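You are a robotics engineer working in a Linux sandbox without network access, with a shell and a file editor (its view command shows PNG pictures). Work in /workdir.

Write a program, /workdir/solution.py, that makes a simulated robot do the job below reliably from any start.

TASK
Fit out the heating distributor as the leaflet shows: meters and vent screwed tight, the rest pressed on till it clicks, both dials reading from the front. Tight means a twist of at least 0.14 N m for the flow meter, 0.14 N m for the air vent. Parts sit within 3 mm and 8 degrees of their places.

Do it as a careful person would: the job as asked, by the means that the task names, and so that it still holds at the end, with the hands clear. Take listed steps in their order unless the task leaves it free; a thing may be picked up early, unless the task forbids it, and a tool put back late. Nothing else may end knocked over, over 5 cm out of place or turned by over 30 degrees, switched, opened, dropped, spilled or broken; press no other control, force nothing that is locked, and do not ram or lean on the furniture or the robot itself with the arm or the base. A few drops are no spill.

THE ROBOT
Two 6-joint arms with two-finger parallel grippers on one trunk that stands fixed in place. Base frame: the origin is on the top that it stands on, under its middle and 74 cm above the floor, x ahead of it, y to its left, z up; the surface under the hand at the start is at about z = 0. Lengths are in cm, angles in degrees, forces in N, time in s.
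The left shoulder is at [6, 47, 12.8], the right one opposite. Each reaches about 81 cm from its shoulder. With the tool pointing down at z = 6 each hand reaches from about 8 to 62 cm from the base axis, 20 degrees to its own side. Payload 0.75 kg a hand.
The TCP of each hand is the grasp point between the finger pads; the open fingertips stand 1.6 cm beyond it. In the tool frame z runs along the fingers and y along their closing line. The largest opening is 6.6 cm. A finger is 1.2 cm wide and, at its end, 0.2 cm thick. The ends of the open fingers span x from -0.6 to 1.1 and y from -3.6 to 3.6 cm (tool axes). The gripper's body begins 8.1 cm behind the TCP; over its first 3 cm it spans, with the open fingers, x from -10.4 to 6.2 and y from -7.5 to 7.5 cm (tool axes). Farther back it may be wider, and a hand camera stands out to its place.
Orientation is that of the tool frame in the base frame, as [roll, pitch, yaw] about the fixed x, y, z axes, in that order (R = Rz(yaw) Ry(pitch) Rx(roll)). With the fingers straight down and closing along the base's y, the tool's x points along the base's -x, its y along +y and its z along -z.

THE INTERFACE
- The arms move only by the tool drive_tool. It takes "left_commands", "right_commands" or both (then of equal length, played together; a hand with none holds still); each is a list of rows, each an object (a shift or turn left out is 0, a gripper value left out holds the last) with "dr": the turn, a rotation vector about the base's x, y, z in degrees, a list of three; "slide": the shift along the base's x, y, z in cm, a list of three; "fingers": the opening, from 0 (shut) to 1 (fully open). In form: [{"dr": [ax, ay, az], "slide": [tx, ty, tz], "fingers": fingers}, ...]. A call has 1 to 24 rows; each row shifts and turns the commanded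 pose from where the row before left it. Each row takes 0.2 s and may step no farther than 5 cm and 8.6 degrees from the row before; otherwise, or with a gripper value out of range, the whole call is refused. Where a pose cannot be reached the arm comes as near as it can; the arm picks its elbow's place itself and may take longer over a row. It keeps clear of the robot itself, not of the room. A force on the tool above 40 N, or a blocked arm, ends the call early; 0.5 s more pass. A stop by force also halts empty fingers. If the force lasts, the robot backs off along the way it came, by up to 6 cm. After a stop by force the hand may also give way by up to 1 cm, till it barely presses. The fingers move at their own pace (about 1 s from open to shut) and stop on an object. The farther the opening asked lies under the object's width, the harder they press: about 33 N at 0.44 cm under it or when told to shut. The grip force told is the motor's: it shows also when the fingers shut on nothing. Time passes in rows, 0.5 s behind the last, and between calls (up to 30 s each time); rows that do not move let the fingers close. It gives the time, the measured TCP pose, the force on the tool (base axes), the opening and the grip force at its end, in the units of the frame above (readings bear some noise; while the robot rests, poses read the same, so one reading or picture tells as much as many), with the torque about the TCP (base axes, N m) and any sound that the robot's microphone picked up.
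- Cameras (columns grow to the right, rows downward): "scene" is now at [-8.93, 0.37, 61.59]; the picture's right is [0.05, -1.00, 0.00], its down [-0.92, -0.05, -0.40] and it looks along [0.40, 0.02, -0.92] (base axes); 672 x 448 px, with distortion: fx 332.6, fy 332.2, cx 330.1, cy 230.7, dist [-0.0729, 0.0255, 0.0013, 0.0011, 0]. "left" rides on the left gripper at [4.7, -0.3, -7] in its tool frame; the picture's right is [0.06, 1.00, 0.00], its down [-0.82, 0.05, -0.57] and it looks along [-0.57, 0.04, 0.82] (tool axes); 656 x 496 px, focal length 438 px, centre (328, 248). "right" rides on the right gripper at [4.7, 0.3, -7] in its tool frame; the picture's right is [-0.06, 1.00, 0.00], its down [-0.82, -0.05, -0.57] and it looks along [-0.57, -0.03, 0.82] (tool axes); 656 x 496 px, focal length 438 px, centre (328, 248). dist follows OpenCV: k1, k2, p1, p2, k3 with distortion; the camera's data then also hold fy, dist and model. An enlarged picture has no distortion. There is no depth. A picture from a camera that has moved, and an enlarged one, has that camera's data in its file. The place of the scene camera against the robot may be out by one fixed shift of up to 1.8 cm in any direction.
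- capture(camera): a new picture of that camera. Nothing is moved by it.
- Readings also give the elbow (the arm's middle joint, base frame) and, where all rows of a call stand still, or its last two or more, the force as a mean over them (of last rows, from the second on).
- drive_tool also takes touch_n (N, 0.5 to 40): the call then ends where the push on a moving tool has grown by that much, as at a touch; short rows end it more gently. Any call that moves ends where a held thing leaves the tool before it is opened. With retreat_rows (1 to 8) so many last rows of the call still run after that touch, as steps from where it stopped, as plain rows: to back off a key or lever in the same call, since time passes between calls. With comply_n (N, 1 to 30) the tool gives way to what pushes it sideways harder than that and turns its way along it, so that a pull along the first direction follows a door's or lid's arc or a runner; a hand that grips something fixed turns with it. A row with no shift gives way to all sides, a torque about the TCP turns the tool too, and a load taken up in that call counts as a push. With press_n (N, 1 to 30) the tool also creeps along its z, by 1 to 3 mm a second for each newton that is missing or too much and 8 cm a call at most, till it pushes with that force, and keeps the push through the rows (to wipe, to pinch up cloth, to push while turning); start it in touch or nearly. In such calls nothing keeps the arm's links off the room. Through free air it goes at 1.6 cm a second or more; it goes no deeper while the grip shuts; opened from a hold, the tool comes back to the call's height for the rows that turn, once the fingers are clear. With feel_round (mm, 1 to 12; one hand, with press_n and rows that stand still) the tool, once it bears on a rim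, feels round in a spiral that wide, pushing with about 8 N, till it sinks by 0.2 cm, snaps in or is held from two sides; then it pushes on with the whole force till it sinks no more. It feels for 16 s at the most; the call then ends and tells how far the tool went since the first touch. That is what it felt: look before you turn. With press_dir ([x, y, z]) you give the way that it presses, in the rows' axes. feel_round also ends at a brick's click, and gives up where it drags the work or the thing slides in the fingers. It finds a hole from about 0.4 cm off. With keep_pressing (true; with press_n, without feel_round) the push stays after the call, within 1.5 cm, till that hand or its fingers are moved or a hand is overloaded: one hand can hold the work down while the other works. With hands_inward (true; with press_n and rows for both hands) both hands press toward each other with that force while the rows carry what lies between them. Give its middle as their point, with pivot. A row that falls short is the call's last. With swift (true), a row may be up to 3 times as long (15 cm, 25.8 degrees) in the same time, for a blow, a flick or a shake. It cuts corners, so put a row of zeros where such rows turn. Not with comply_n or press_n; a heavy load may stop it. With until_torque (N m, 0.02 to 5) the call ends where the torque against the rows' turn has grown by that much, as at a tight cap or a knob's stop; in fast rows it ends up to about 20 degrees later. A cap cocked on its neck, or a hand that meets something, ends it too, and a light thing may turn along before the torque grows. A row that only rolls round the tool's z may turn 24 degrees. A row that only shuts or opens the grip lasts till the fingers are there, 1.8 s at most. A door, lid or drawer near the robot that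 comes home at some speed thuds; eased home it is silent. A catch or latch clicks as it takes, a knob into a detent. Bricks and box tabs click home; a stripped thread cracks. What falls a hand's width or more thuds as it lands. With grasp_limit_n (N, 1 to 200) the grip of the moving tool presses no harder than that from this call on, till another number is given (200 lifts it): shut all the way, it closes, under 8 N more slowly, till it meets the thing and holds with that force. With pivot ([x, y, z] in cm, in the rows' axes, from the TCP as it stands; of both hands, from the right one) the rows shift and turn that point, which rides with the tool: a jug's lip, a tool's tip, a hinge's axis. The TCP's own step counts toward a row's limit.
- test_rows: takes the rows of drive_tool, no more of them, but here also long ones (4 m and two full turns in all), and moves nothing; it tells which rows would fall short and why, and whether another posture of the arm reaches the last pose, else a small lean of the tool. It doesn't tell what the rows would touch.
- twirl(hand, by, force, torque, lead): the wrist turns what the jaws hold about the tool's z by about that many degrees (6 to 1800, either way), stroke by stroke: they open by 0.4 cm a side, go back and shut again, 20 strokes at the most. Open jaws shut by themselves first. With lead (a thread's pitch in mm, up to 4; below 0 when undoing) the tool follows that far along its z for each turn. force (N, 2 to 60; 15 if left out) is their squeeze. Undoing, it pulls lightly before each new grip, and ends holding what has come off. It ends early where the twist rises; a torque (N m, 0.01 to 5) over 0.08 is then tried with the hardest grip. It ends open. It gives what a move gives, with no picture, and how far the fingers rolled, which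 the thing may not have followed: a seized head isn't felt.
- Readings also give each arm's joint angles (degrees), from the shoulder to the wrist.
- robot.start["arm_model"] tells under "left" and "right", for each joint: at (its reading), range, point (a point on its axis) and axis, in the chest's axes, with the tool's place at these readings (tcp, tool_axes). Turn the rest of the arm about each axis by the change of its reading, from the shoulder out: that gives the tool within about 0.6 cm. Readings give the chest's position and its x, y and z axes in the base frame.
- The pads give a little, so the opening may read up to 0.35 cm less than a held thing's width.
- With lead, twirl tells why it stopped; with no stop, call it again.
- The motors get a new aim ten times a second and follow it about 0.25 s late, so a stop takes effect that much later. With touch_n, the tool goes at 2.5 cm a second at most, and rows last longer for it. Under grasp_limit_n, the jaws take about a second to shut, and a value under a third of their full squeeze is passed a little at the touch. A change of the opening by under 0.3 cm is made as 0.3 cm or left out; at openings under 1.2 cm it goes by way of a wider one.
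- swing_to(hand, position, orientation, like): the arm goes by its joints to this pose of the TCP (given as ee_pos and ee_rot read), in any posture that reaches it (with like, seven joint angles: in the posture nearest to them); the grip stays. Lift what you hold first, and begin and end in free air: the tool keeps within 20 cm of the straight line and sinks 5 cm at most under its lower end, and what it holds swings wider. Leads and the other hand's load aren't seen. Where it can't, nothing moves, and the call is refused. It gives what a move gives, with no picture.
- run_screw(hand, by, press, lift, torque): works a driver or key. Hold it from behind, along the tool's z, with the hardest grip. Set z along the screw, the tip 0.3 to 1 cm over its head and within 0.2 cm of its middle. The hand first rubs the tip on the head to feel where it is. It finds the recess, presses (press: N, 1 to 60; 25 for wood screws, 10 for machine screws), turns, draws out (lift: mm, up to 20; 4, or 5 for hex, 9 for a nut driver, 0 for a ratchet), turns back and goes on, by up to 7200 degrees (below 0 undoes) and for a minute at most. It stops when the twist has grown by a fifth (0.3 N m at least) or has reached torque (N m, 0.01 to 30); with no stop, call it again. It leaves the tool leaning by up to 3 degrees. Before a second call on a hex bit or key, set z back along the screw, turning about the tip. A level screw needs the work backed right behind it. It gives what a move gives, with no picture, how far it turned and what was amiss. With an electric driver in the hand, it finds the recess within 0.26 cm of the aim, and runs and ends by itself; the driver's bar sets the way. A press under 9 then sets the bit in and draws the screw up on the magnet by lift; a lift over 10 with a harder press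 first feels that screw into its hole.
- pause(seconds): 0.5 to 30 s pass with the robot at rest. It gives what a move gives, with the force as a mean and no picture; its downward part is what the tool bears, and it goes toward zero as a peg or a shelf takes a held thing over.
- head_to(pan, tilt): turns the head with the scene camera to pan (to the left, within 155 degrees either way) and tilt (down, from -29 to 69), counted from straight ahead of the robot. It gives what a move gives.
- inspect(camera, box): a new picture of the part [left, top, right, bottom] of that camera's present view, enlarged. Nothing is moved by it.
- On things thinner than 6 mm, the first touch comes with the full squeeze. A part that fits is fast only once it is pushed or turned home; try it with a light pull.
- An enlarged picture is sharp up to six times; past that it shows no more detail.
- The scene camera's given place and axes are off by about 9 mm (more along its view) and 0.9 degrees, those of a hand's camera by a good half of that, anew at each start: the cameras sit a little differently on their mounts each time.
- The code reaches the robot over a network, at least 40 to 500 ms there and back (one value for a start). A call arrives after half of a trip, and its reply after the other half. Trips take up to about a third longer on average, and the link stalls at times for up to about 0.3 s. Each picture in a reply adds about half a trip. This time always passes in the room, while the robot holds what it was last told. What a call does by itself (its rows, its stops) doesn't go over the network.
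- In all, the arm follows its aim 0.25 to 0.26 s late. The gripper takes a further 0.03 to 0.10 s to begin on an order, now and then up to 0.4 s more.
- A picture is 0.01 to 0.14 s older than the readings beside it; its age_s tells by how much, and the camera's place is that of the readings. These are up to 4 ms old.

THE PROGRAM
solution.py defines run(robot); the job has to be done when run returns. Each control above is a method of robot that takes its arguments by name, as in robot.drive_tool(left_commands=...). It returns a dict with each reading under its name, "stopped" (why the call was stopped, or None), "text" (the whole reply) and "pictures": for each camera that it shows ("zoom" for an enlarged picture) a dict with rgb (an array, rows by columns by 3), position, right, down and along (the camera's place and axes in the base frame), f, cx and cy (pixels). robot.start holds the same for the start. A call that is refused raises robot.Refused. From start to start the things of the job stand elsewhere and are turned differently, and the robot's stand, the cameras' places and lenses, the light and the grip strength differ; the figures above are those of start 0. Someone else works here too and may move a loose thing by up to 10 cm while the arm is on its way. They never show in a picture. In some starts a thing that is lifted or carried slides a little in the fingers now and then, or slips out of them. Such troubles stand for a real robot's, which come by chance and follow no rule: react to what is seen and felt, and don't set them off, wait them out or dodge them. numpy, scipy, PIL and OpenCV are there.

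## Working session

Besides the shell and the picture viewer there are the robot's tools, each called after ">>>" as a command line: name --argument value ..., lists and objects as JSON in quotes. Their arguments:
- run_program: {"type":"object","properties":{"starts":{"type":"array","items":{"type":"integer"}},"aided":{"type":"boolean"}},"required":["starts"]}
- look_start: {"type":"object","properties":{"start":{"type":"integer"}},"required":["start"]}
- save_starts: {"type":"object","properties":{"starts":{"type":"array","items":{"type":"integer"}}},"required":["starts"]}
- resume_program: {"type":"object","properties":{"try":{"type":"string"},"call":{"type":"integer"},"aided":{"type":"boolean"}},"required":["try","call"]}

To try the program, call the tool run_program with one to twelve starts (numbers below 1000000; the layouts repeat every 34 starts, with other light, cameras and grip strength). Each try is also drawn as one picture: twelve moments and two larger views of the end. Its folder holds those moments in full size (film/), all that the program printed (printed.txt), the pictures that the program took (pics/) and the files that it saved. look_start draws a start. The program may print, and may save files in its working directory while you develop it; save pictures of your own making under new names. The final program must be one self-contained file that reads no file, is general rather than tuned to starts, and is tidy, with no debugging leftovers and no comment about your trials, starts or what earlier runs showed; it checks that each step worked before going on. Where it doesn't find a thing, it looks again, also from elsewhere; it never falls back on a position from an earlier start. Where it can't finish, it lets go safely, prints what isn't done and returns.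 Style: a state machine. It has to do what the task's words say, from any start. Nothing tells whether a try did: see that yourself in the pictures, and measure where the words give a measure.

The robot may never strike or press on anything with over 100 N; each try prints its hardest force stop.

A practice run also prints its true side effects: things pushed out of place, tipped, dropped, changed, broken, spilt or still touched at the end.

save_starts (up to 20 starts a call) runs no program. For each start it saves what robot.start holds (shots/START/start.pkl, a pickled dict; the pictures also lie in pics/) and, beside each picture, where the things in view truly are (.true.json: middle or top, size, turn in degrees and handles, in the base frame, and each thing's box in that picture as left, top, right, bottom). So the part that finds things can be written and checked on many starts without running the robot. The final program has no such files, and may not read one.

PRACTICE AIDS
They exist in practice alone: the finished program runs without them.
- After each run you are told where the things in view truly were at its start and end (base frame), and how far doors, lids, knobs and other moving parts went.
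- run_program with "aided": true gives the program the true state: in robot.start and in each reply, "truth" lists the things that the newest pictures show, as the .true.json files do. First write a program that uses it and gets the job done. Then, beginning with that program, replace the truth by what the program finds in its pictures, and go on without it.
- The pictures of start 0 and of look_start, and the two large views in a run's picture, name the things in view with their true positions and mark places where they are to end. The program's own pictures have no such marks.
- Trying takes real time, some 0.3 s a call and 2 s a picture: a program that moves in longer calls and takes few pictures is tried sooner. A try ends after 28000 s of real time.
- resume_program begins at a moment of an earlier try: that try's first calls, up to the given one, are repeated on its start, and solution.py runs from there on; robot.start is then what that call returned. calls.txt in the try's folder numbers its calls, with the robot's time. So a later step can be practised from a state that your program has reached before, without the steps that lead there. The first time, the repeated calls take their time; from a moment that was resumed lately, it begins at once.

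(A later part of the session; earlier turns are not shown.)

```bash
cd /workdir && cat src/c_vision.py src/f_finding.py
```

```text
# ------------------------------------------------------------------ pictures

Fit = namedtuple("Fit", "pose support count information")


def redrawn(picture, focal, centre, size):
    """A picture as a lens without distortion would have taken it."""
    lens = np.array([[picture["f"], 0, picture["cx"] - 0.5],
                     [0, picture.get("fy", picture["f"]), picture["cy"] - 0.5], [0, 0, 1]])
    ideal = np.array([[focal, 0, centre[0]], [0, focal, centre[1]], [0, 0, 1]])
    maps = cv2.initUndistortRectifyMap(lens, np.array(picture.get("dist", [0] * 5), float), None, ideal,
                                       tuple(size), cv2.CV_32FC1)
    return cv2.remap(picture["rgb"], *maps, cv2.INTER_CUBIC)


def mosaic(whole, tiles, zoom=2.7):
    """One sharp picture from a plain one and enlargements of it, matched in exposure."""
    focal = whole["f"] * zoom
    corners = np.array([(np.array(corner) - (tile["cx"], tile["cy"])) * focal / tile["f"]
                        for tile in tiles for corner in ((0, 0), tile["rgb"].shape[1::-1])])
    centre, size = -corners.min(0), np.ptp(corners, axis=0).astype(int)
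    rough = redrawn(whole, focal, centre, size)
    sharp = rough.astype(np.float32)
    for tile in tiles:
        part = redrawn(tile, focal, centre, size)
        inside = cv2.erode(part.any(2).astype(np.uint8), np.ones((5, 5))) > 0
        a, b = rough[inside][::7].astype(float), part[inside][::7].astype(float)
        fair = (np.minimum(a, b).min(1) > 20) & (np.maximum(a, b).max(1) < 250)
        sharp[inside] = part[inside] * np.median(a[fair] / b[fair], 0)
    return {"rgb": sharp, "f": focal, "cx": centre[0] + 0.5, "cy": centre[1] + 0.5}


class View:
    """A picture and the true pose of its camera."""

    def __init__(self, picture, camera, source=None):
        self.rgb, self.camera = picture["rgb"], camera
        self.source = source    # the camera's name and what the robot told of its place
        self.riders = []        # bodies that block the view, in the camera's frame
        self.focal = picture["f"]
        self.centre = np.array([picture["cx"], picture["cy"]], float) - 0.5
        if np.any(picture.get("dist", 0)):
            self.rgb = redrawn(picture, self.focal, self.centre, self.rgb.shape[1::-1])
        self.size = np.array(self.rgb.shape[1::-1])
        self.colours = cv2.GaussianBlur(self.rgb.astype(np.float32), (0, 0), 0.7)
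        self.tone = np.log(self.colours + 25)
        self.gain = np.ones(3, np.float32)

    @property
    def eye(self):
        return self.camera[:3, 3]

    @property
    def blockers(self):
        return [Body(solid, self.camera @ frame) for solid, frame in self.riders]

    def pixels(self, points):
        local = place(inverse(self.camera), points)
        return local[..., :2] / np.maximum(local[..., 2:], 1e-3) * self.focal + self.centre

    def rays(self, pixels):
        flat = (np.asarray(pixels, float) - self.centre) / self.focal
        return unit(np.concatenate([flat, np.ones_like(flat[..., :1])], -1)) @ self.camera[:3, :3].T

    def at_height(self, pixels, height):
        rays = self.rays(pixels)
        return self.eye + rays * ((height - self.eye[2]) / np.minimum(rays[..., 2], -1e-3))[..., None]

    def scale(self, point):
        """Pixels per cm at a point."""
        return self.focal / max((point - self.eye) @ self.camera[:3, 2], 1.0)

    def shows(self, points, others=(), border=4):
        pixels, span = self.pixels(points), length(points - self.eye)
        seen = np.all((pixels > border) & (pixels < self.size - 1 - border), 1)
        rays = unit(points[seen] - self.eye)
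        seen[seen] = first_hit([*self.blockers, *others], self.eye, rays) > span[seen] - 0.25
        return seen

    def sample(self, points):
        """The colours at an array of points, in rows and columns."""
        return cv2.remap(self.colours, self.pixels(points).astype(np.float32), None, cv2.INTER_LINEAR) / self.gain

    def bare(self, points, others):
        """Whether the lines of sight through these points are in the picture and meet none of the bodies."""
        flat = points.reshape(-1, 3)
        pixels = self.pixels(flat)
        seen = np.all((pixels > 2) & (pixels < self.size - 3), 1)
        seen[seen] = np.isinf(first_hit([*self.blockers, *others], self.eye, unit(flat[seen] - self.eye)))
        return seen.reshape(points.shape[:-1])

    def across(self, point, reach, spacing):
        """A square grid of points round this one, facing the camera, and the grid's axes."""
        axes = turn_between(self.camera[:3, 2], unit(point - self.eye)) @ self.camera[:3, :3]
        steps = np.arange(-round(reach / spacing), round(reach / spacing) + 1) * spacing
        return point + grid(steps, steps) @ axes[:, :2].T, axes

    def open_edges(self, solid, frame, others):
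        """The edge samples of a solid that nothing hides, in the solid's own frame."""
        eye = place(inverse(frame), self.eye)
        points, tangents = solid.edges(eye)
        seen = self.shows(place(frame, points), others)
        points, tangents = points[seen], tangents[seen]
        seen = solid.depth(eye, unit(points - eye)) > length(points - eye) - 0.25
        return points[seen], tangents[seen]

    def outline(self, frame, points, tangents):
        """Pixels and normals of edge samples, and how a twist moves them along the normals."""
        world = place(frame, points)
        pixels = self.pixels(world)
        run = unit(self.pixels(place(frame, points + 1e-3 * tangents)) - pixels)
        normals = np.c_[-run[:, 1], run[:, 0]]
        depth = (world - self.eye) @ self.camera[:3, 2]
        slope = np.c_[normals * self.focal, -np.sum(normals * (pixels - self.centre), 1)]
        slope = slope @ self.camera[:3, :3].T / depth[:, None]
        return pixels, normals, np.c_[slope, np.radians(np.cross(world - frame[:3, 3], slope))]

    def steps_across(self, pixels, normals, reach):
        """Offsets and weights of the colour steps along each normal."""
        offsets = np.arange(-reach - 2, reach + 3)
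        side, strip = np.c_[normals[:, 1], -normals[:, 0]], 0
        for k in (-1.5, 0, 1.5):
            grid = (pixels + k * side)[:, None] + offsets[None, :, None] * normals[:, None]
            strip = strip + cv2.remap(self.tone, grid.astype(np.float32), None, cv2.INTER_LINEAR,
                                      borderMode=cv2.BORDER_REPLICATE)
        step = length(strip[:, 2:] - strip[:, :-2]) / 6
        a, b, c = step[:, :-2], step[:, 1:-1], step[:, 2:]
        peak = (b >= a) & (b > c)
        fine = np.where(peak, 0.5 * (a - c) / np.minimum(a - 2 * b + c, -1e-9), 0)
        return offsets[2:-2] + fine, np.where(peak, b ** 2 / (b ** 2 + 0.05 ** 2), 0)

    def refine(self, solid, expected, prior, others=(), start=None, widths=(3, 2, 1.4, 1, 1)):
        """Draws the solid's edges onto the picture's, held to the expected pose by the prior."""
        frame = expected if start is None else start
        for stage, width in enumerate(widths):
            if stage in (0, len(widths) - 2):
                points, tangents = self.open_edges(solid, frame, others)
                if len(points) < 15:
                    return Fit(frame, 0.0, 0, np.zeros((6, 6)))
            pixels, normals, motion = self.outline(frame, points, tangents)
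            offsets, weights = self.steps_across(pixels, normals, int(2.5 * width + 2))
            astray, twist = twist_to(expected, frame), np.zeros(6)
            for _ in range(5):
                pull = weights * np.exp(-0.5 * ((offsets - (motion @ twist)[:, None]) / width) ** 2)
                total = pull.sum(1)
                weighted = motion.T * (total / (total + 0.3) / (6 * width ** 2))
                information = weighted @ motion
                aims = np.sum(pull * offsets, 1) / (total + 1e-9)
                twist = np.linalg.solve(information + prior, weighted @ aims - prior @ astray)
            frame = nudged(frame, twist)
        return Fit(frame, np.minimum(total, 1).mean(), len(points), information)

    def guesses(self, solid, frame, others, reach, spins=(0,), zooms=(1,)):
        """Poses near this one whose edges best match the picture's edge directions."""
        points, tangents = self.open_edges(solid, frame, others)
        if len(points) < 15:
            return []
        small = cv2.pyrDown(self.tone)
        gx, gy = cv2.Sobel(small, -1, 1, 0) / 8, cv2.Sobel(small, -1, 0, 1) / 8
        grain = np.dstack([np.sum(gx * gx - gy * gy, 2), np.sum(2 * gx * gy, 2)])
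        grain = cv2.GaussianBlur(grain / (length(grain)[..., None] + 0.06 ** 2), (0, 0), 1.0)
        reach, rim = int(reach / 2) + 1, 30
        grain = np.pad(grain.astype(np.float32), [(reach + rim,) * 2] * 2 + [(0, 0)])
        middle = place(frame, points).mean(0)
        ray, found = middle - self.eye, []
        for spin, zoom in itertools.product(spins, zooms):
            trial = pose(self.eye + ray * zoom, turn(unit(ray) * spin)) @ shifted(frame, -middle)
            pixels, normals, _ = self.outline(trial, points, tangents)
            cells = np.clip(np.round(pixels / 2).astype(int) + rim, 0, self.size // 2 + 2 * rim - 1)
            low, high = cells.min(0), cells.max(0) + 1
            stamp = np.zeros((*(high - low)[::-1], 2), np.float32)
            np.add.at(stamp, tuple((cells - low).T[::-1]),
                      np.c_[normals[:, 0] ** 2 - normals[:, 1] ** 2, 2 * normals[:, 0] * normals[:, 1]])
            window = grain[low[1]:high[1] + 2 * reach, low[0]:high[0] + 2 * reach]
            _, best, _, where = cv2.minMaxLoc(cv2.matchTemplate(window, stamp, cv2.TM_CCORR))
            aim = self.rays(self.pixels(middle) + 2.0 * (np.array(where) - reach))
            found.append((best, pose(self.eye, turn_between(unit(ray), aim)) @ shifted(trial, -self.eye)))
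        return [guess for _, guess in sorted(found, key=lambda pair: -pair[0])[:3]]

    def locate(self, solid, expected, prior, others=(), start=None):
        """Fits a solid, searching as widely as the prior leaves open."""
        points, tangents = self.open_edges(solid, expected, others)
        if len(points) < 15:
            return Fit(expected, 0.0, 0, np.zeros((6, 6)))
        motion, spread = self.outline(expected, points, tangents)[2], np.linalg.inv(prior)
        reach = 2 * np.sqrt(np.percentile(np.sum(motion @ spread * motion, 1), 80))
        starts = [expected if start is None else start]
        if reach > 6 and start is None:
            wide = reach > 40
            starts += self.guesses(solid, expected, others, min(reach, 120),
                                   (-6, -4, -2, 0, 2, 4, 6) if wide else (0,), (0.96, 1, 1.04) if wide else (1,))
        fits = [self.refine(solid, expected, prior, others, start) for start in starts]
        return max(fits, key=lambda fit: fit.support * min(1, fit.count / len(points)))


# ------------------------------------------------------------- finding things

BOARD_COLOUR, TABLE_COLOUR = np.array([150, 128, 102]), np.array([190, 154, 106])
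PLAN_CELL, STAMP_CELL = 0.4, 0.25
PLAN = grid(np.arange(-8, 72, PLAN_CELL), np.arange(-66, 66, PLAN_CELL))

Sighting = namedtuple("Sighting", "kind pose support agreement share evidence")


def plan_at(height):
    return np.dstack([PLAN, np.full(PLAN.shape[:2], height)])


def paints_of(colours):
    """How much each colour looks like each paint, from 0 to 1."""
    r, g, b = np.moveaxis(np.log(np.maximum(colours, 0) + 12), -1, 0)
    warmth = g - b
    redness = r - g - 0.04 - 0.5 * warmth
    red = ramp(redness, 0.15, 0.35) * ramp(warmth, 0.6, 0.45)
    blue = ramp(warmth, -0.12, -0.25)
    plain = ramp(warmth, 0.18, 0.08) * (1 - blue) * (1 - red)
    black = ramp(g, 4.5, 4.2) * ramp(warmth, 0.35, 0.2) * (1 - blue) * (1 - red)
    return {"red": red, "blue": blue, "black": black,
            "orange": ramp(redness, 0.06, 0.14) * ramp(warmth, 0.35, 0.5),
            "brass": ramp(warmth, 0.42, 0.55) * ramp(redness, 0.15, 0.08),
            "white": plain * ramp(g, 4.0, 4.7),
            "grey": plain * ramp(g, 3.5, 3.9) * ramp(g, 5.8, 5.4),
            "hollow": 0.3 + 0.7 * np.maximum(plain, black),
            "clear": 0.3 + 0.7 * np.maximum(np.maximum(plain, black), red)}


def balance(view, bench, others):
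    """Takes out the picture's brightness and colour cast, going by the board and the table."""
    points = view.at_height(grid(*(np.linspace(4, n - 5, 45) for n in view.size)), BOARD_TOP)
    local = place(inverse(bench), points)[..., :2]
    seen = view.bare(points, others) & np.all((local > TABLE_LOW) & (local < TABLE_HIGH), -1)
    board = np.all(np.abs(local) < BOARD_HALF, -1)
    if np.sum(seen & board) > 150:
        seen &= board
    if seen.sum() > 20:
        ratios = view.sample(points) / np.where(board[..., None], BOARD_COLOUR, TABLE_COLOUR)
        ratios = np.log(ratios[seen] + 0.01)
        view.gain *= np.exp(np.median(ratios - ratios[:, 1:2], 0) + np.percentile(ratios[:, 1], 60))


def find_site(view, marks, yaws):
    """Where on the table a pattern of painted marks fits best, and how well."""
    maps = {(point[2], paint): None for point, paint, _ in marks}
    for height, paint in maps:
        shown = paints_of(view.sample(plan_at(height)))[paint]
        maps[height, paint] = np.pad(cv2.GaussianBlur(shown, (0, 0), 0.8), 120)
    best, (rows, columns) = (0, None), PLAN.shape[:2]
    for yaw in yaws:
        score = np.zeros((rows, columns), np.float32)
        for point, paint, weight in marks:
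            i, j = np.round(place(about(2, yaw), point)[:2] / PLAN_CELL).astype(int) + 120
            score += weight * maps[point[2], paint][i:i + rows, j:j + columns]
        if score.max() > best[0]:
            best = score.max(), pose((*PLAN.reshape(-1, 2)[score.argmax()], 0)) @ about(2, yaw)
    return best[1], best[0] / sum(max(weight, 0) for _, _, weight in marks)


def paints_seen(kind, eye, points):
    """The paint and the distance of a part on each line of sight, in the part's own frame; no paint beside it."""
    met = kind.solid.meet(eye, unit(points.reshape(-1, 3) - eye)).reshape(*points.shape[:-1], -1)
    return np.where(np.isfinite(met.min(-1)), kind.solid.paints[met.argmin(-1)], ""), met.min(-1)


@functools.cache
def stamp_of(kind, slant):
    """A part's paints and a rim round them, seen with its axis at this slant from the line of sight."""
    count = 2 * int((kind.solid.size + 0.5) / STAMP_CELL)
    steps = np.arange(-count, count + 1) * STAMP_CELL / 2
    to_part = pose(kind.solid.middle) @ about(1, -slant)
    points = place(to_part, np.pad(grid(steps, steps), ((0, 0), (0, 0), (0, 1))))
    seen, _ = paints_seen(kind, place(to_part, -40 * Z), points)
    rim = cv2.dilate((seen != "").astype(np.uint8), np.ones((7, 7))) > (seen != "")
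    layers = np.dstack([*(seen == paint for paint in np.unique(kind.solid.paints)), rim])
    return cv2.GaussianBlur(layers.astype(np.float32), (0, 0), 0.8)


@functools.cache
def resting_axes(kind):
    """Directions that a resting part's axis may have, and how likely each is."""
    found = [(about(2, heading) @ about(1, tilt), weight) for tilts, weight in zip(kind.tilts, (1, 0.9))
             for tilt in tilts
             for heading in np.linspace(0, 360, max(1, round(30 * np.sin(np.radians(tilt)))), endpoint=False)]
    return np.array([frame[:3, 2] for frame, _ in found]), np.array([weight for _, weight in found])


def blobs(view, kinds, bench, others):
    """Places where a kind's telling paint shows, with the kind."""
    if not kinds:
        return
    points = plan_at(2.5)
    local = place(inverse(bench), points)[..., :2]
    wanted = np.all((local > TABLE_LOW) & (local < TABLE_HIGH - [4, 2]), -1)
    wanted &= length(points - view.eye) < min(view.focal / 8.5, view.eye[2] / 0.45)
    wanted[wanted] = view.bare(points[wanted], others)
    shown = paints_of(view.sample(points))
    wanted = cv2.erode(wanted.astype(np.float32), np.ones((3, 3)))
    for kind in kinds:
        paint, width = shown[kind.paint] * wanted, 0.75 * kind.radius / PLAN_CELL
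        near, far = (cv2.GaussianBlur(paint, (0, 0), sigma) for sigma in (width, 2.5 * width))
        area = (near - far) * 12 * (width * PLAN_CELL) ** 2
        peaks = (area > kind.area) & (area == cv2.dilate(area, np.ones((7, 7))))
        found = list(points[peaks][np.argsort(-area[peaks])][:16])
        for hole in kind.holes:
            point = view.at_height(view.pixels(place(bench, hole + kind.solid.middle)), 2.5)
            if wanted.ravel()[length(points - point).argmin()] and all(length(point - other) > 1.5 for other in found):
                found.append(point)
        yield from ((kind, point) for point in found)


def likely_poses(view, kind, point, others):
    """Poses of a part near a point whose paints match the picture's; their depth is still open."""
    count = int((kind.solid.size + 0.5) / STAMP_CELL)
    points, axes = view.across(point, count * STAMP_CELL + 2, STAMP_CELL)
    fine = view.across(point, count * STAMP_CELL + 2, STAMP_CELL / 2)[0]
    shown = paints_of(view.sample(fine))
    layers = np.dstack([*(2 * shown[paint] - 1 for paint in np.unique(kind.solid.paints)), -0.6 * shown[kind.paint]])
    layers = cv2.pyrDown(layers) * view.bare(points, others)[..., None]
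    directions, weights = resting_axes(kind)
    size, stamps = 2 * count + 1, []
    for direction in directions @ axes:
        matrix = cv2.getRotationMatrix2D((2.0 * count,) * 2, float(bearing(direction)), 0.5) - [0, 0, count]
        stamps.append(cv2.warpAffine(stamp_of(kind, 6 * round(angle(direction, Z) / 6)), matrix, (size, size)))
    windows = np.lib.stride_tricks.sliding_window_view(layers, stamps[0].shape)
    scores = windows.reshape(-1, stamps[0].size) @ np.reshape(stamps, (len(stamps), -1)).T * STAMP_CELL ** 2
    middles = points[count:-count, count:-count].reshape(-1, 3)[scores.argmax(0)]
    scores, found = scores.max(0) * weights, []
    least = max(0.6 * kind.area, 0.7 * scores.max())
    count, apart = (6, 13) if kind.height < 2 else (3, 25)
    while len(found) < count:
        best = np.argmax(scores if found else scores * (weights == 1))
        if scores[best] > least:
            found.append(along_axis(middles[best], directions[best]) @ pose(-kind.solid.middle))
            scores[angle(directions, directions[best]) < (apart if len(found) > 1 else 10)] = 0
        elif scores.max() > least:
            weights = np.ones_like(weights)
        else:
            break
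    return found


def at_rest(view, kind, frame, bench, ground):
    """A pose slid along the line of sight to where the part lies on the ground or stands in a rack's hole."""
    ray = unit(place(frame, kind.solid.middle) - view.eye)
    down, drops = ray / -ray[2], np.arange(-4, 4, 0.25)
    room = ground.headroom(place(frame, kind.solid.skin(0.5)) + drops[:, None, None] * down, -0.2)
    drops = list((drops + np.minimum(room, 0.25))[:-1][(room[:-1] >= 0) & (room[1:] < 0)])
    for hole in kind.holes:
        if angle(frame[:3, 2], Z) < 15 and length(np.cross(place(bench, hole + kind.solid.middle) - view.eye, ray)) < 0.8:
            drops.append(frame[2, 3] - hole[2])
    return [shifted(frame, drop * down) for drop in drops]


def judged(view, kind, fit, others, in_front=False):
    """A fit with how much of the part shows and how well the paints agree.

    Unless it is known to be `in_front` of them, it gets no credit for pixels that other bodies may fill.
    """
    points, _ = view.across(place(fit.pose, kind.solid.middle), kind.solid.size, 0.2)
    to_part = inverse(fit.pose)
    paints, depths = paints_seen(kind, place(to_part, view.eye), place(to_part, points))
    seen = paints != ""
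    whole = seen.sum()
    points[seen] = view.eye + unit(points[seen] - view.eye) * depths[seen, None]
    seen[seen] = (view.shows if in_front else view.bare)(points[seen], others)
    shown = paints_of(view.sample(points))
    agreed = sum(shown[paint][seen & (paints == paint)].sum() for paint in np.unique(kind.solid.paints))
    agreement = agreed / max(seen.sum(), 1)
    evidence = seen.sum() * 0.04 * (2 * agreement - 1) * fit.support
    return Sighting(kind, fit.pose, fit.support, agreement, seen.sum() / max(whole, 1), evidence)


def oddness(kind, frame):
    """How many degrees a part's tilt is from the usual ones."""
    return np.abs(np.subtract(kind.tilts[0], angle(frame[:3, 2], Z))).min()


def quality(sighting):
    odd = np.interp(oddness(sighting.kind, sighting.pose), (4, 12, 90), (0, 0.04, 0.15))
    return sighting.support + sighting.agreement - 0.2 * (1 - sighting.share) - odd


def believable(sighting):
    return sighting.share > 0.3 and sighting.support > 0.52 and quality(sighting) > 1.25


def merit(sighting):
    return sighting.evidence * (quality(sighting) - 0.8)


def sight(view, kind, point, bench, ground, others):
    """The best explanation of a blob as a part of this kind."""
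    found, coarse = [], max(2.0, 0.22 * view.scale(point))
    for guess in likely_poses(view, kind, point, others):
        prior = certainty([0.5, 0.5, 0.2, *[3 if angle(guess[:3, 2], Z) < 1 else 7] * 3])
        for frame in at_rest(view, kind, guess, bench, ground):
            frame = view.refine(kind.solid, frame, prior, others, widths=coarse * np.array([1, 0.7, 0.45])).pose
            frame = min(at_rest(view, kind, frame, bench, ground), key=lambda rest: abs(rest[2, 3] - frame[2, 3]),
                        default=frame)
            fit = view.refine(kind.solid, frame, prior, others, widths=(0.35 * coarse + 0.7, 1, 1))
            edge_on = abs(angle(fit.pose[:3, 2], point - view.eye) - 90) < 25
            if not (kind is RING and edge_on and oddness(kind, fit.pose) > 50):
                found.append(judged(view, kind, fit, others))
    return max(filter(believable, found), key=merit, default=None)


def find_parts(view, kinds, bench, ground, others):
    """Parts in a view, the plainest first, each accounting for pixels that none before it has."""
    taken, others = [], list(others)
    for group in ((METER, VENT, COLLAR, ACTUATOR, RED_DIAL, BLUE_DIAL), (RING,)):
        found = [sight(view, kind, point, bench, ground, others)
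                 for kind, point in blobs(view, [kind for kind in group if kind in kinds], bench, others)]
        for sighting in sorted(filter(None, found), key=merit, reverse=True):
            if believable(judged(view, sighting.kind, sighting, others)):
                taken.append(sighting)
                others.append(Body(sighting.kind.solid, sighting.pose))
    return taken


def faced(view, kind, frame, others=()):
    """A dial's pose turned so that y points to the top of its print, or None if that can't be read."""
    bearings, radii = np.arange(0, 360, 2.0), np.arange(0.15, 1.3, 0.05)
    points = place(frame, radii[:, None, None] * about(2, bearings)[:, :3, 0] + Z * kind.height)
    if angle(frame[:3, 2], view.eye - points[0, 0]) > 68 or view.bare(points, others).mean() < 0.93:
        return None
    ink = -np.log(view.sample(points) + 12)
    ink -= np.percentile(ink, 30, axis=1, keepdims=True)
    stroke = np.sum(ink[radii < 0.72].mean(2) * radii[radii < 0.72, None], 0)
    needle = bearings[stroke.argmax()]
    if stroke[np.abs(wrap(bearings - needle)) > 40].max() > 0.75 * stroke.max():
        return None
    numbers = ink[radii > 0.8].mean((0, 2)) * (np.abs(wrap(bearings - needle)) > 30)
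    phase = np.degrees(np.angle(np.sum(numbers * np.exp(6j * np.radians(bearings - needle))))) / 6
    return frame @ about(2, needle + phase - NEEDLE) if abs(phase) < 15 else None
```

```bash
cd /workdir && W=210 ./L 15 2 30 130 | head -90
```

```text
 spot #30 True sup 0.67 agr 0.94 shr 0.98 moved [0.02 -0. 0.12] 0 tilt 0 TRUE [-0.1 0.09 -0.15] tilt 0 yaw -90.0 z [1.4, 8.2]
PICK #30 t48 cpu11 ('flow meter', 3) left sb0.0 at [41.61 28.07 4.95] tilt 0 cost 3.5 left slant 30 open 3.4
 spot #32 True sup 0.66 agr 0.94 shr 0.97 moved [-0.02 0.03 0.01] 0 tilt 0 TRUE [-0.08 0.06 -0.16] tilt 0 yaw -90.0 z [1.4, 8.2]
 settle 2 [-0.05 0.07 -0.03 0.24 0.07 -0.19]
 shut #37 tool moved [-0. -0. 0.01 -0.08 0.04 -0.06] F [7.8, -5.3, 0.8] T [0.3, 0.3, 0.0] w 2.26/33
 hold #39 True sup 0.65 agr 0.98 shr 1.00 moved [-0. 0. 0.01] turn 0.8 grip [0.23 0.01 0.95] w 2.26 TRUE [-0.02 0.03 -0.12] tilt 0 yaw -90.0 z [4.4, 11.2]
CARRY #39 t55 cpu11 ('flow meter', 3) left sb0.0
 hold #41 True sup 0.70 agr 0.91 shr 1.00 moved [0. -0. -0.] turn 0.2 grip [0.23 0. 0.95] w 2.26 TRUE [0.1 0.03 -0.09] tilt 1 yaw -125.0 z [12.2, 19.1]
 hold #43 True sup 0.66 agr 0.91 shr 1.00 moved [-0.03 -0. 0.02] turn 0.6 grip [0.2 -0. 0.96] w 2.26 TRUE [0.04 0.05 -0.15] tilt 2 yaw -126.0 z [8.7, 15.6]
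 hold #45 True sup 0.66 agr 0.91 shr 1.00 moved [-0. -0. 0.] turn 0.2 grip [0.2 -0.01 0.96] w 2.26 TRUE [0.08 0.02 -0.14] tilt 2 yaw -126.0 z [9.0, 15.9]
PERCH #45 t62 cpu12 ('flow meter', 3) left sb0.0 at [34.83 -13.66 12.64] tilt 0 cost 3.1 left slant 28 open 3.4
 hold #47 True sup 0.67 agr 0.91 shr 1.00 moved [0. 0. -0.01] turn 0.0 grip [0.2 -0. 0.96] w 2.26 TRUE [0.02 -0.01 0.04] tilt 1 yaw -126.0 z [9.2, 16.0]
 settle 5 [-0.06 0.11 0.5 -0.19 -0.1 -0.2]
 rise rel [0.1 0.03 1.03] [-0.12 -0.16] F [14.5, -30.4, 5.1] T [0.38, 0.23, -0.03] w 2.26/33
 #54 drive_tool stopped in row 8 (left hand) at 40 N 
MISHAP #54 perch stopped in row 8 (left hand) at 40 N 
RECOVER #54 t71 cpu12 ('flow meter', 3) left sb1.0
 hold #56 True sup 0.67 agr 0.91 shr 1.00 moved [0.03 0.01 -0.01] turn 2.5 grip [0.22 0. 0.95] w 2.26 TRUE [-0. -0.02 -0.13] tilt 2 yaw -125.0 z [10.1, 17.0]
CARRY #56 t72 cpu13 ('flow meter', 3) left sb1.0
 hold #58 True sup 0.68 agr 0.86 shr 1.00 moved [0.01 0. 0.01] turn 0.5 grip [0.23 0.01 0.96] w 2.26 TRUE [0.04 0.09 -0.07] tilt 1 yaw -136.0 z [2.9, 9.7]
SET_DOWN #58 t76 cpu13 ('flow meter', 3) left sb1.0 at [20.46 7.92 6.37] tilt 1 cost 6.6 left slant 26 open 3.4
 settle 2 [0.03 0.06 0.01 0.1 -0.15 -0.36]
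 spot #65 True sup 0.70 agr 0.86 shr 1.00 moved [-0.05 -0.03 0.06] 0 tilt 0 TRUE [0. 0.1 -0.09] tilt 0 yaw -135.0 z [1.2, 8.0]
CHOOSE #65 t82 cpu13 ('flow meter', 3) left sb1.6
APPROACH #65 t82 cpu14 ('flow meter', 3) left sb1.6 at [20.4 7.88 4.69] tilt 0 cost 2.4 right slant 0 open 3.4
 spot #69 True sup 0.66 agr 0.79 shr 1.00 moved [0. -0.08 -0.02] 0 tilt 0 TRUE [-0.06 0.13 -0.07] tilt 0 yaw -135.0 z [1.2, 8.0]
PICK #69 t93 cpu14 ('flow meter', 3) right sb1.6 at [20.4 7.8 4.67] tilt 0 cost 2.2 right slant 0 open 3.4
 spot #71 True sup 0.68 agr 0.83 shr 1.00 moved [-0.01 -0.02 0.01] 0 tilt 0 TRUE [-0.04 0.15 -0.08] tilt 0 yaw -135.0 z [1.2, 8.0]
MISHAP #73 pick something is in the fingers' way
RECOVER #73 t97 cpu14 ('flow meter', 3) right sb2.6
CHOOSE #75 t99 cpu14 ('flow meter', 3) right sb2.6
APPROACH #75 t99 cpu15 ('flow meter', 3) right sb2.6 at [20.39 7.78 4.68] tilt 0 cost 2.1 right slant 0 open 3.4
 spot #77 True sup 0.64 agr 0.79 shr 1.00 moved [0. 0.04 -0.02] 0 tilt 0 TRUE [-0.09 0.11 -0.06] tilt 0 yaw -135.0 z [1.2, 8.0]
PICK #77 t101 cpu15 ('flow meter', 3) right sb2.6 at [20.39 7.82 4.66] tilt 0 cost 2.2 right slant 0 open 3.4
 spot #79 True sup 0.66 agr 0.83 shr 1.00 moved [-0.03 0. -0.01] 0 tilt 0 TRUE [-0.06 0.11 -0.05] tilt 0 yaw -135.0 z [1.2, 8.0]
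 settle 1 [0.06 -0.02 0.07 0.03 -0.23 -0.06]
 shut #83 tool moved [0.01 0.02 0.1 0.1 -0.01 0.] F [0.0, -1.2, -1.3] T [0.32, -0.04, 0.02] w 2.26/33
 hold #85 True sup 0.65 agr 0.90 shr 1.00 moved [0.02 -0. 0.05] turn 1.5 grip [0.18 -0. 0.93] w 2.26 TRUE [-0.05 0.13 0.01] tilt 1 yaw -136.0 z [4.0, 10.8]
CARRY #85 t108 cpu15 ('flow meter', 3) right sb2.6
 hold #87 True sup 0.64 agr 0.93 shr 1.00 moved [0. -0. 0.] turn 0.1 grip [0.18 -0.01 0.93] w 2.26 TRUE [0.03 0.13 -0.18] tilt 1 yaw -163.0 z [9.6, 16.4]
PERCH #87 t111 cpu16 ('flow meter', 3) right sb2.6 at [34.68 -13.49 13.18] tilt 1 cost 2.1 right slant 2 open 3.4
 hold #89 True sup 0.65 agr 0.93 shr 1.00 moved [-0. -0. 0.] turn 0.0 grip [0.17 -0.01 0.93] w 2.26 TRUE [0.02 0.17 -0.15] tilt 1 yaw -163.0 z [9.1, 15.9]
 settle 5 [-0.05 -0.12 0.01 -0.24 0.08 0.01]
 rise rel [0.03 -0.03 0.68] [0.02 -0.05] F [3.4, 3.1, 6.2] T [-0.2, 0.26, -0.02] w 2.26/33
 rise rel [0.03 -0.03 0.68] [0.02 -0.05] F [3.4, 3.1, 6.2] T [-0.2, 0.26, -0.02] w 2.26/33
 push 0.0 rel [0.02 -0.02 0.59] [0.2 -0.31] F [8.8, 9.1, 5.8] T [-0.52, 0.07, 0.01] w 2.26/33
 spot #100 True sup 0.74 agr 0.81 shr 1.00 moved [0. -0.02 0.05] 0 tilt 0 seat [0.05 -0.03 0.64] TRUE [0.05 0.15 -0.22] tilt 0 yaw -163.0 z [8.3, 15.1]
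CHOOSE #100 t121 cpu16 ('flow meter', 3) right sb2.6
TURN #100 t121 cpu16 ('flow meter', 3) right sb2.6
SCREW #100 t121 cpu16 ('flow meter', 3) right sb2.6
 spot #102 True sup 0.71 agr 0.80 shr 1.00 moved [0.05 0.07 -0.03] 0 tilt 0 seat [-0. 0.02 0.61] TRUE [-0. 0.08 -0.2] tilt 0 yaw -163.0 z [8.3, 15.1]
 settle 0 [0.06 -0.06 -0. 0.13 0.07 0.05]
 shut #105 tool moved [0.06 -0.1 -0.1 0.08 0.05 0.1] F [-6.0, -7.8, -0.3] T [0.35, -0.24, -0.08] w 2.26/15
 sweep 300>220 turned 0 off [0.01 0. 0.07] F [-8.6, -12.9, -7.0] T [0.37, -0.29, 0.04] w 2.26/15
 sweep 220>140 turned 80 off [0.04 -0.02 0.09] F [-4.4, -5.9, -4.9] T [-0.07, -0.26, 0.1] w 2.26/15
 sweep 140>60 turned 160 off [-0.02 -0.02 0.06] F [6.8, 7.8, 1.6] T [-0.19, -0.04, 0.04] w 2.26/15
 sweep 60>-20 turned 240 off [-0.03 0.01 0.06] F [10.3, 10.5, 5.8] T [-0.18, 0.46, 0.0] w 2.26/16
 settle 1 [0.08 -0.04 0.02 0.06 0.04 -0.28]
 shut #115 tool moved [0.05 -0.07 0. 0.08 0.05 0.] F [3.3, 5.0, 2.6] T [-0.3, 0.09, 0.03] w 2.29/16
 sweep 300>220 turned 320 off [0.01 -0.02 0.05] F [-9.3, -11.4, 0.0] T [0.05, -0.13, 0.08] w 2.29/16
 sweep 220>140 turned 400 off [-0.03 -0.03 0.05] F [0.3, 1.0, -0.2] T [-0.25, 0.31, 0.02] w 2.29/16
 sweep 140>60 turned 480 off [0. -0.01 0.06] F [6.7, 7.9, 0.8] T [0.25, -0.04, 0.01] w 2.29/16
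 sweep 60>-20 turned 560 off [-0.02 0.01 0.07] F [4.6, 5.3, 0.4] T [-0.04, -0.17, 0.11] w 2.29/16
 settle 2 [0.08 -0.05 0.03 0. -0.02 -0.28]
 shut #126 tool moved [0.01 -0.1 -0.08 -0.14 0.03 -0.3] F [2.0, 1.5, 3.8] T [-0.08, 0.17, -0.03] w 2.29/16
 sweep 300>220 turned 640 off [0.01 -0. 0.09] F [-9.4, -12.0, -5.8] T [0.16, -0.16, 0.06] w 2.29/16
 sweep 220>140 turned 720 off [-0. -0. 0.09] F [3.7, 2.1, -0.4] T [-0.14, 0.36, 0.0] w 2.29/16
 sweep 140>60 turned 800 off [0.01 0.01 0.09] F [6.0, 7.9, 0.5] T [0.18, -0.18, 0.0] w 2.29/15
 sweep 60>-20 turned 880 off [0.03 -0. 0.08] F [6.5, 7.6, 2.9] T [-0.05, -0.11, 0.08] w 2.29/16
 settle 1 [0.06 -0.07 -0.02 0.11 0.14 -0.32]
```

View /workdir/start0/pics/000_scene.png

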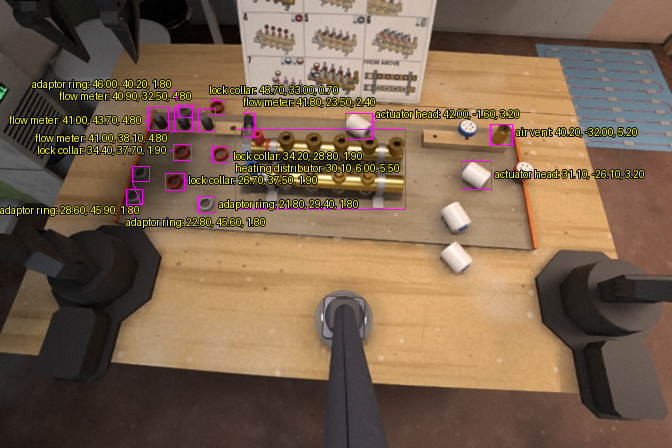

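```bash
cd /workdir && W=170 ./L 15 2 520 700 | grep -v "^CHOOSE\|^CARRY" | head -120
```

```text
 spot #521 True sup 0.73 agr 0.98 shr 1.00 moved [0.11 -0.07 -0.12] 2 tilt 36 TRUE [-0.05 0.03 -0.08] tilt 36 yaw -121.0 z [-0.4, 3.4]
PICK #521 t835 cpu32 ('lock collar', 2) left sb0.0 at [47.78 30.86 1.58] tilt 36 cost 5.1 left slant 6 open 4.5
 spot #523 True sup 0.70 agr 1.00 shr 1.00 moved [0.02 0.05 -0.03] 1 tilt 35 TRUE [-0.07 -0.02 -0.05] tilt 36 yaw -121.0 z [-0.4, 3.4]
 settle 1 [0.04 0. 0.05 -0.13 -0.3 -0.09]
 shut #527 tool moved [0.02 -0.01 0. 0. -0. 0.] F [-7.2, 2.2, 1.8] T [0.14, 0.16, -0.05] w 3.15/34
 hold #529 True sup 0.71 agr 1.00 shr 1.00 moved [0.04 0.03 -0.06] turn 0.2 grip [0.35 0.02 1.14] w 3.15 TRUE [-0. 0.01 -0.15] tilt 36 yaw -121.0 z [2.7, 6.5]
 D none
 hold #531 True sup 0.66 agr 0.99 shr 1.00 moved [-0.02 0. 0.04] turn 0.2 grip [0.33 0.03 1.17] w 3.15 TRUE [-0.12 0.13 -0.05] tilt 2 yaw -137.0 z [16.2, 17.6]
PERCH #531 t846 cpu32 ('lock collar', 2) left sb0.0 at [35.22 -8.03 16.95] tilt 3 cost 5.1 left slant 30 open 4.5
 D none
 hold #533 True sup 0.68 agr 0.98 shr 0.77 moved [0.02 -0. -0.03] turn 0.4 grip [0.35 0.03 1.14] w 3.15 TRUE [-0.04 0.08 -0.01] tilt 1 yaw -136.0 z [12.2, 13.6]
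 settle 5 [0.01 -0.03 0.1 -0.05 -0.08 -0.12]
 rise rel [0.08 0.04 2.03] [-0.24 -0.07] F [11.1, -34.0, 4.3] T [0.34, 0.21, 0.16] w 3.15/34
 rise rel [0.08 0.04 2.03] [-0.24 -0.07] F [11.1, -34.0, 4.3] T [0.34, 0.21, 0.16] w 3.15/34
 push 0.0 rel [0.07 0.12 2.06] [-1.55 -0.95] F [-5.5, 19.6, -7.7] T [-0.3, 0.0, -0.15] w 3.15/32
 spot #544 False sup 0.43 agr 0.94 shr 0.74 moved [0. 0. 0.] 0 tilt 2 seat [0.07 0.12 2.06] TRUE [-0.11 0.05 -0.66] tilt 17 yaw -137.0 z [9.9, 12.4]
LOST #544 t857 cpu33 ('lock collar', 2) left sb0.0
 survey scene [0, 0, 2, 4, 4, 1, 1] missing [0, 0, 1, 0, 0, 0, 0]
APPROACH #554 t864 cpu36 ('lock collar', 2) left sb0.7 at [35.11 18.6 1.82] tilt 0 cost 5.3 left slant 0 open 4.5
 spot #556 True sup 0.85 agr 1.00 shr 1.00 moved [-0.04 -0.04 0.05] 0 tilt 0 TRUE [-0.06 0.12 0.03] tilt 0 yaw -90.0 z [1.2, 2.5]
PICK #556 t871 cpu36 ('lock collar', 2) left sb0.7 at [35.06 18.56 1.87] tilt 0 cost 5.1 left slant 5 open 4.5
 spot #558 True sup 0.82 agr 0.99 shr 1.00 moved [-0.03 0.05 0.01] 0 tilt 0 TRUE [-0.03 0.07 0.02] tilt 0 yaw -90.0 z [1.2, 2.5]
 settle 0 [0.01 0.02 -0.05 -0.07 0.06 -0.03]
 shut #561 tool moved [-0. 0.01 -0.07 -0.08 -0.06 -0.] F [5.8, -5.3, 7.4] T [0.38, 0.29, 0.0] w 3.25/33
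 hold #563 True sup 0.77 agr 0.96 shr 1.00 moved [-0.02 0.02 -0.14] turn 0.7 grip [0.23 0.02 1.01] w 3.25 TRUE [-0.03 0.12 -0.11] tilt 0 yaw -90.0 z [4.2, 5.5]
 hold #565 True sup 0.76 agr 0.93 shr 1.00 moved [-0.01 0. 0.01] turn 0.2 grip [0.22 0.02 1.02] w 3.25 TRUE [-0.03 0.15 0.05] tilt 0 yaw -122.0 z [2.4, 3.8]
SET_DOWN #565 t880 cpu37 ('lock collar', 2) left sb0.7 at [10.93 8.84 3.05] tilt 0 cost 5.0 left slant 6 open 4.5
 settle 0 [0.07 0.03 -0.12 0.11 -0.09 -0.25]
 spot #570 True sup 0.81 agr 0.98 shr 1.00 moved [-0.07 -0.05 -0.13] 0 tilt 0 TRUE [0.02 0.24 0.24] tilt 0 yaw -122.0 z [0.0, 1.3]
APPROACH #570 t885 cpu37 ('lock collar', 2) left sb1.3 at [10.88 8.95 0.46] tilt 0 cost 3.3 right slant 0 open 4.5
 spot #574 True sup 0.78 agr 0.98 shr 1.00 moved [0.11 0.08 -0.09] 0 tilt 0 TRUE [-0.09 0.16 0.33] tilt 0 yaw -122.0 z [0.0, 1.3]
PICK #574 t897 cpu37 ('lock collar', 2) right sb1.3 at [10.99 9.03 0.37] tilt 0 cost 3.1 right slant 0 open 4.5
 spot #576 True sup 0.78 agr 0.98 shr 1.00 moved [0.02 -0.05 0.09] 0 tilt 0 TRUE [-0.11 0.21 0.24] tilt 0 yaw -122.0 z [0.0, 1.3]
 settle 0 [-0.01 0.02 0.01 -0.01 0.07 0.02]
 shut #579 tool moved [-0.01 -0.04 -0.12 -0. -0. -0.] F [-0.8, -13.5, 5.3] T [0.29, 0.01, -0.01] w 3.28/33
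 hold #581 True sup 0.76 agr 0.94 shr 1.00 moved [-0.03 -0.01 0.01] turn 0.3 grip [0.2 -0.01 1.07] w 3.28 TRUE [-0.12 0.14 0.15] tilt 0 yaw -122.0 z [3.1, 4.4]
 hold #583 True sup 0.75 agr 0.97 shr 1.00 moved [0. 0. -0.01] turn 0.3 grip [0.2 -0.01 1.06] w 3.28 TRUE [0.06 0.08 -0.11] tilt 0 yaw -160.0 z [16.2, 17.6]
PERCH #583 t907 cpu38 ('lock collar', 2) right sb1.3 at [34.56 -8.09 17.01] tilt 0 cost 3.1 right slant 0 open 4.5
 hold #585 True sup 0.78 agr 0.98 shr 0.77 moved [0. -0. 0.01] turn 0.4 grip [0.21 -0.01 1.07] w 3.28 TRUE [-0.03 0.12 -0.15] tilt 0 yaw -160.0 z [11.8, 13.1]
 settle 3 [0.01 -0. -0.01 0.01 0.1 -0.11]
 rise rel [0.01 -0.05 1.81] [0.05 -0.02] F [3.2, 3.1, 6.5] T [-0.33, 0.18, -0.03] w 3.28/33
 rise rel [0.01 -0.05 1.81] [0.05 -0.02] F [3.2, 3.1, 6.5] T [-0.33, 0.18, -0.03] w 3.28/33
PRESS #590 t913 cpu38 ('lock collar', 2) right sb1.3
 #591 drive_tool heard: snap
 push -6.0 rel [-0.05 0.04 1.22] [1.08 -0.65] F [5.7, 8.1, 26.6] T [-0.34, 0.32, -0.06] w 3.25/33
 push -11.0 rel [-0.05 0.04 1.19] [1.1 -0.79] F [4.8, 8.2, 31.1] T [-0.33, 0.3, -0.05] w 3.25/33
 push 0.0 rel [-0.07 0.02 1.2] [1.1 -0.79] F [1.2, 4.2, 0.8] T [-0.17, -0.06, -0.03] w 3.25/33
 spot #596 True sup 0.77 agr 0.97 shr 0.71 moved [0.01 -0.02 0.07] 2 tilt 1 seat [-0.03 0.03 1.27] TRUE [-0.01 0.15 0.04] tilt 0 yaw -159.0 z [10.3, 11.6]
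APPROACH #596 t918 cpu38 ('lock collar', 1) right sb0.0 at [28.49 18.6 1.79] tilt 0 cost 4.1 left slant 5 open 4.5
 spot #599 True sup 0.84 agr 0.98 shr 1.00 moved [-0.04 0.04 0.04] 0 tilt 0 TRUE [-0.08 0.08 0.06] tilt 0 yaw -90.0 z [1.2, 2.5]
PICK #599 t925 cpu39 ('lock collar', 1) left sb0.0 at [28.46 18.64 1.84] tilt 0 cost 3.9 left slant 5 open 4.5
 spot #601 True sup 0.84 agr 0.99 shr 1.00 moved [0.01 0.03 0.05] 0 tilt 0 TRUE [-0.09 0.06 0.01] tilt 0 yaw -90.0 z [1.2, 2.5]
 settle 2 [0.04 0.08 -0.02 0.19 -0.13 -0.21]
 shut #606 tool moved [0.02 -0.02 -0.05 -0.12 -0.19 0.02] F [6.7, -6.4, 3.7] T [0.3, 0.37, -0.03] w 3.15/33
 hold #608 True sup 0.77 agr 0.98 shr 1.00 moved [0.03 0.03 -0.09] turn 0.6 grip [0.2 0.03 1.03] w 3.15 TRUE [-0.11 0.1 -0.06] tilt 0 yaw -90.0 z [4.3, 5.6]
 hold #610 True sup 0.72 agr 0.96 shr 1.00 moved [-0.02 -0. -0.] turn 0.3 grip [0.18 0.03 1.03] w 3.15 TRUE [0.04 0.13 -0.16] tilt 3 yaw -54.0 z [15.1, 16.6]
PERCH #610 t936 cpu39 ('lock collar', 1) left sb0.0 at [34.73 -2.73 16.06] tilt 3 cost 3.7 left slant 5 open 4.5
 hold #612 True sup 0.75 agr 0.95 shr 0.89 moved [0. -0. 0.] turn 0.4 grip [0.18 0.03 1.03] w 3.15 TRUE [0.02 0.09 -0.04] tilt 1 yaw -54.0 z [12.6, 14.0]
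 settle 4 [0.02 0.03 -0.05 0.09 0.12 -0.06]
 rise rel [0.11 -0.06 2.4] [-0.54 -0.16] F [19.0, -29.8, 5.7] T [0.43, 0.11, -0.01] w 3.15/33
 rise rel [0.2 -0.08 2.17] [-0.8 -0.27] F [18.6, -30.9, 6.5] T [0.4, 0.1, -0.07] w 3.15/33
 hold #620 True sup 0.74 agr 0.95 shr 0.79 moved [0. 0. 0.] turn 0.1 grip [0.18 0.03 1.03] w 3.15 TRUE [0.07 0.11 -0.06] tilt 0 yaw -54.0 z [11.9, 13.2]
 settle 5 [-0.07 0.22 -0.55 0.8 0.6 -0.05]
 rise rel [0.25 -0.02 2.18] [-0.74 -0.2] F [18.5, -31.2, 6.4] T [0.43, 0.12, -0.01] w 3.15/33
 rise rel [0.19 -0.08 2.13] [-0.54 -0.5] F [19.5, -31.3, 7.5] T [0.27, 0.23, -0.11] w 3.15/33
 hold #629 True sup 0.74 agr 0.96 shr 0.77 moved [-0.02 0. -0.] turn 0.1 grip [0.17 0.03 1.03] w 3.15 TRUE [0.06 0.06 -0.05] tilt 0 yaw -55.0 z [11.8, 13.1]
 settle 3 [0.04 0.02 0.05 0.06 0.3 -0.19]
 rise rel [0.21 0.07 2.39] [-0.71 -0.57] F [17.1, -28.7, 6.5] T [0.37, 0.17, -0.01] w 3.15/33
 rise rel [0.28 -0.05 2.23] [-0.47 -0.24] F [19.9, -30.8, 6.8] T [0.31, 0.25, -0.06] w 3.15/33
MISHAP #635 perch the lock collar doesn't go into its seat
RECOVER #635 t961 cpu39 ('lock collar', 1) left sb1.0
 hold #637 True sup 0.74 agr 0.95 shr 1.00 moved [-0.01 -0. -0.] turn 0.4 grip [0.16 0.03 1.03] w 3.15 TRUE [0.05 0.1 -0.06] tilt 8 yaw -54.0 z [19.2, 21.0]
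 hold #639 True sup 0.74 agr 0.94 shr 1.00 moved [0. -0. -0.01] turn 0.1 grip [0.16 0.03 1.02] w 3.15 TRUE [0.11 0.05 -0.11] tilt 5 yaw -54.0 z [16.6, 18.2]
PERCH #639 t964 cpu40 ('lock collar', 1) left sb1.0 at [34.86 -2.92 17.51] tilt 5 cost 3.7 left slant 5 open 4.5
 hold #641 True sup 0.75 agr 0.96 shr 0.94 moved [-0. -0. 0.01] turn 0.3 grip [0.16 0.02 1.02] w 3.15 TRUE [-0.01 0.08 -0.1] tilt 2 yaw -55.0 z [13.4, 14.8]
 settle 5 [0.15 0.04 -0.05 0.03 -0.1 -0.02]
 rise rel [-0.04 -0.03 1.97] [0.17 -0.2] F [19.3, -30.1, 6.1] T [0.26, 0.27, -0.03] w 3.15/33
 rise rel [-0.04 -0.03 1.97] [0.17 -0.2] F [19.3, -30.1, 6.1] T [0.26, 0.27, -0.03] w 3.15/33
PRESS #648 t972 cpu40 ('lock collar', 1) left sb1.0
 push -6.0 rel [-0.09 -0.03 0.1] [0.04 -0.25] F [1.3, -2.6, 12.5] T [-0.15, 0.1, -0.03] w 3.15/33
 push -11.0 rel [-0.1 -0.03 0.08] [0.24 -0.55] F [-0.2, -0.7, 14.5] T [-0.34, -0.06, 0.02] w 3.15/33
 #651 drive_tool heard: snap|stopped in row 1 (left hand) at 40 N 
MISHAP #651 press stopped in row 1 (left hand) at 40 N 
RECOVER #651 t974 cpu40 ('lock collar', 1) left sb2.0
 #652 drive_tool heard: pop
 hold #653 True sup 0.75 agr 0.95 shr 1.00 moved [-0.01 0. 0.02] turn 1.5 grip [0.16 0.03 1.05] w 3.15 TRUE [0.04 0.06 -0.07] tilt 5 yaw -55.0 z [15.4, 17.0]
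PUT_AWAY #653 t976 cpu40 ('lock collar', 1) left sb2.0
SET_DOWN #654 t981 cpu40 ('lock collar', 1) left sb3.0 at [34.81 -2.62 16.27] tilt 5 cost 0.3 left slant 4 open 4.5
 settle 0 [0. -0.04 0.05 -0.18 0.39 0.12]
 spot #659 True sup 0.84 agr 1.00 shr 1.00 moved [0.02 -0.05 -0.05] 0 tilt 0 TRUE [-0.04 0.16 0.02] tilt 0 yaw -156.0 z [1.2, 2.5]
APPROACH #659 t986 cpu41 ('lock collar', 1) left sb3.6 at [31.02 33.47 1.88] tilt 0 cost 3.8 left slant 5 open 4.5
 spot #661 True sup 0.86 agr 1.00 shr 1.00 moved [0.03 0.01 -0.02] 0 tilt 0 TRUE [-0.07 0.16 0.03] tilt 0 yaw -156.0 z [1.2, 2.5]
PICK #661 t988 cpu41 ('lock collar', 1) left sb3.6 at [31.05 33.48 1.87] tilt 0 cost 3.8 left slant 5 open 4.5
 spot #663 True sup 0.83 agr 1.00 shr 1.00 moved [-0.04 0.02 0.05] 0 tilt 0 TRUE [-0.03 0.14 -0.02] tilt 0 yaw -156.0 z [1.2, 2.5]
 settle 0 [-0.06 -0.03 0.04 -0.14 0.21 -0.42]
 shut #666 tool moved [-0.02 0.01 -0.04 0.05 0.09 0.] F [0.6, 0.4, 5.9] T [0.01, 0.07, 0.02] w 3.15/33
 hold #668 True sup 0.80 agr 0.97 shr 1.00 moved [-0.05 0.02 -0.07] turn 0.8 grip [0.24 0.02 0.99] w 3.15 TRUE [-0.01 0.13 -0.08] tilt 0 yaw -155.0 z [4.2, 5.6]
 hold #670 True sup 0.75 agr 0.95 shr 1.00 moved [-0.02 0. -0.] turn 0.3 grip [0.22 0.02 0.98] w 3.15 TRUE [0.04 0.11 -0.12] tilt 3 yaw -58.0 z [15.7, 17.2]
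PERCH #670 t998 cpu41 ('lock collar', 1) left sb3.6 at [34.8 -2.57 16.52] tilt 3 cost 3.7 left slant 5 open 4.5
 hold #672 True sup 0.77 agr 0.94 shr 0.91 moved [0. -0. 0.] turn 0.3 grip [0.22 0.02 0.98] w 3.15 TRUE [-0.01 0.06 -0.19] tilt 1 yaw -58.0 z [12.5, 13.8]
 settle 5 [0.06 0.02 0. -0.06 -0.18 0.03]
 rise rel [-0.02 -0.03 1.88] [-0.11 0.03] F [18.6, -30.2, 5.6] T [0.26, 0.26, -0.02] w 3.15/33
 rise rel [-0.02 -0.03 1.88] [-0.11 0.03] F [18.6, -30.2, 5.6] T [0.26, 0.26, -0.02] w 3.15/33
PRESS #679 t1006 cpu41 ('lock collar', 1) left sb3.6
 push -6.0 rel [-0.06 -0. 0.09] [0.18 -0.3] F [8.8, -13.8, 18.3] T [-0.01, 0.14, -0.01] w 3.15/32
 push -11.0 rel [-0.08 -0. 0.08] [0.09 -0.26] F [3.1, -5.2, 18.0] T [-0.39, -0.16, 0.06] w 3.15/33
 #682 drive_tool heard: snap|stopped in row 1 (left hand) at 40 N 
MISHAP #682 press stopped in row 1 (left hand) at 40 N 
RECOVER #682 t1008 cpu41 ('lock collar', 1) left sb4.6
 #683 drive_tool heard: pop
 hold #684 True sup 0.75 agr 0.95 shr 1.00 moved [0. 0.01 0.01] turn 1.6 grip [0.22 0.03 0.99] w 3.15 TRUE [0.04 0.06 -0.05] tilt 5 yaw -57.0 z [15.6, 17.2]
 hold #686 True sup 0.75 agr 0.96 shr 1.00 moved [0. -0. 0.] turn 0.3 grip [0.22 0.03 0.99] w 3.15 TRUE [0.02 0.12 -0.06] tilt 3 yaw -47.0 z [14.8, 16.3]
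PERCH #686 t1012 cpu42 ('lock collar', 1) left sb4.6 at [34.81 -2.36 15.66] tilt 4 cost 3.8 left slant 4 open 4.5
 hold #688 True sup 0.76 agr 0.93 shr 0.72 moved [0. -0. -0.01] turn 0.3 grip [0.23 0.02 0.98] w 3.15 TRUE [0.02 0.16 -0.11] tilt 1 yaw -37.0 z [11.1, 12.5]
 settle 5 [-0.05 -0.06 0.53 -0.26 -0.29 -0.04]
 rise rel [0.05 0.06 2.] [-0.35 0.02] F [16.8, -28.0, 7.4] T [0.35, 0.31, -0.06] w 3.15/33
 rise rel [0.05 0.06 2.] [-0.35 0.02] F [16.8, -28.0, 7.4] T [0.35, 0.31, -0.06] w 3.15/33
PRESS #695 t1019 cpu42 ('lock collar', 1) left sb4.6
 #696 drive_tool heard: snap
 push -6.0 rel [0.01 -0.01 -0.] [-0.35 -0.09] F [9.8, -17.0, 21.0] T [0.39, 0.06, -0.02] w 3.15/33
```

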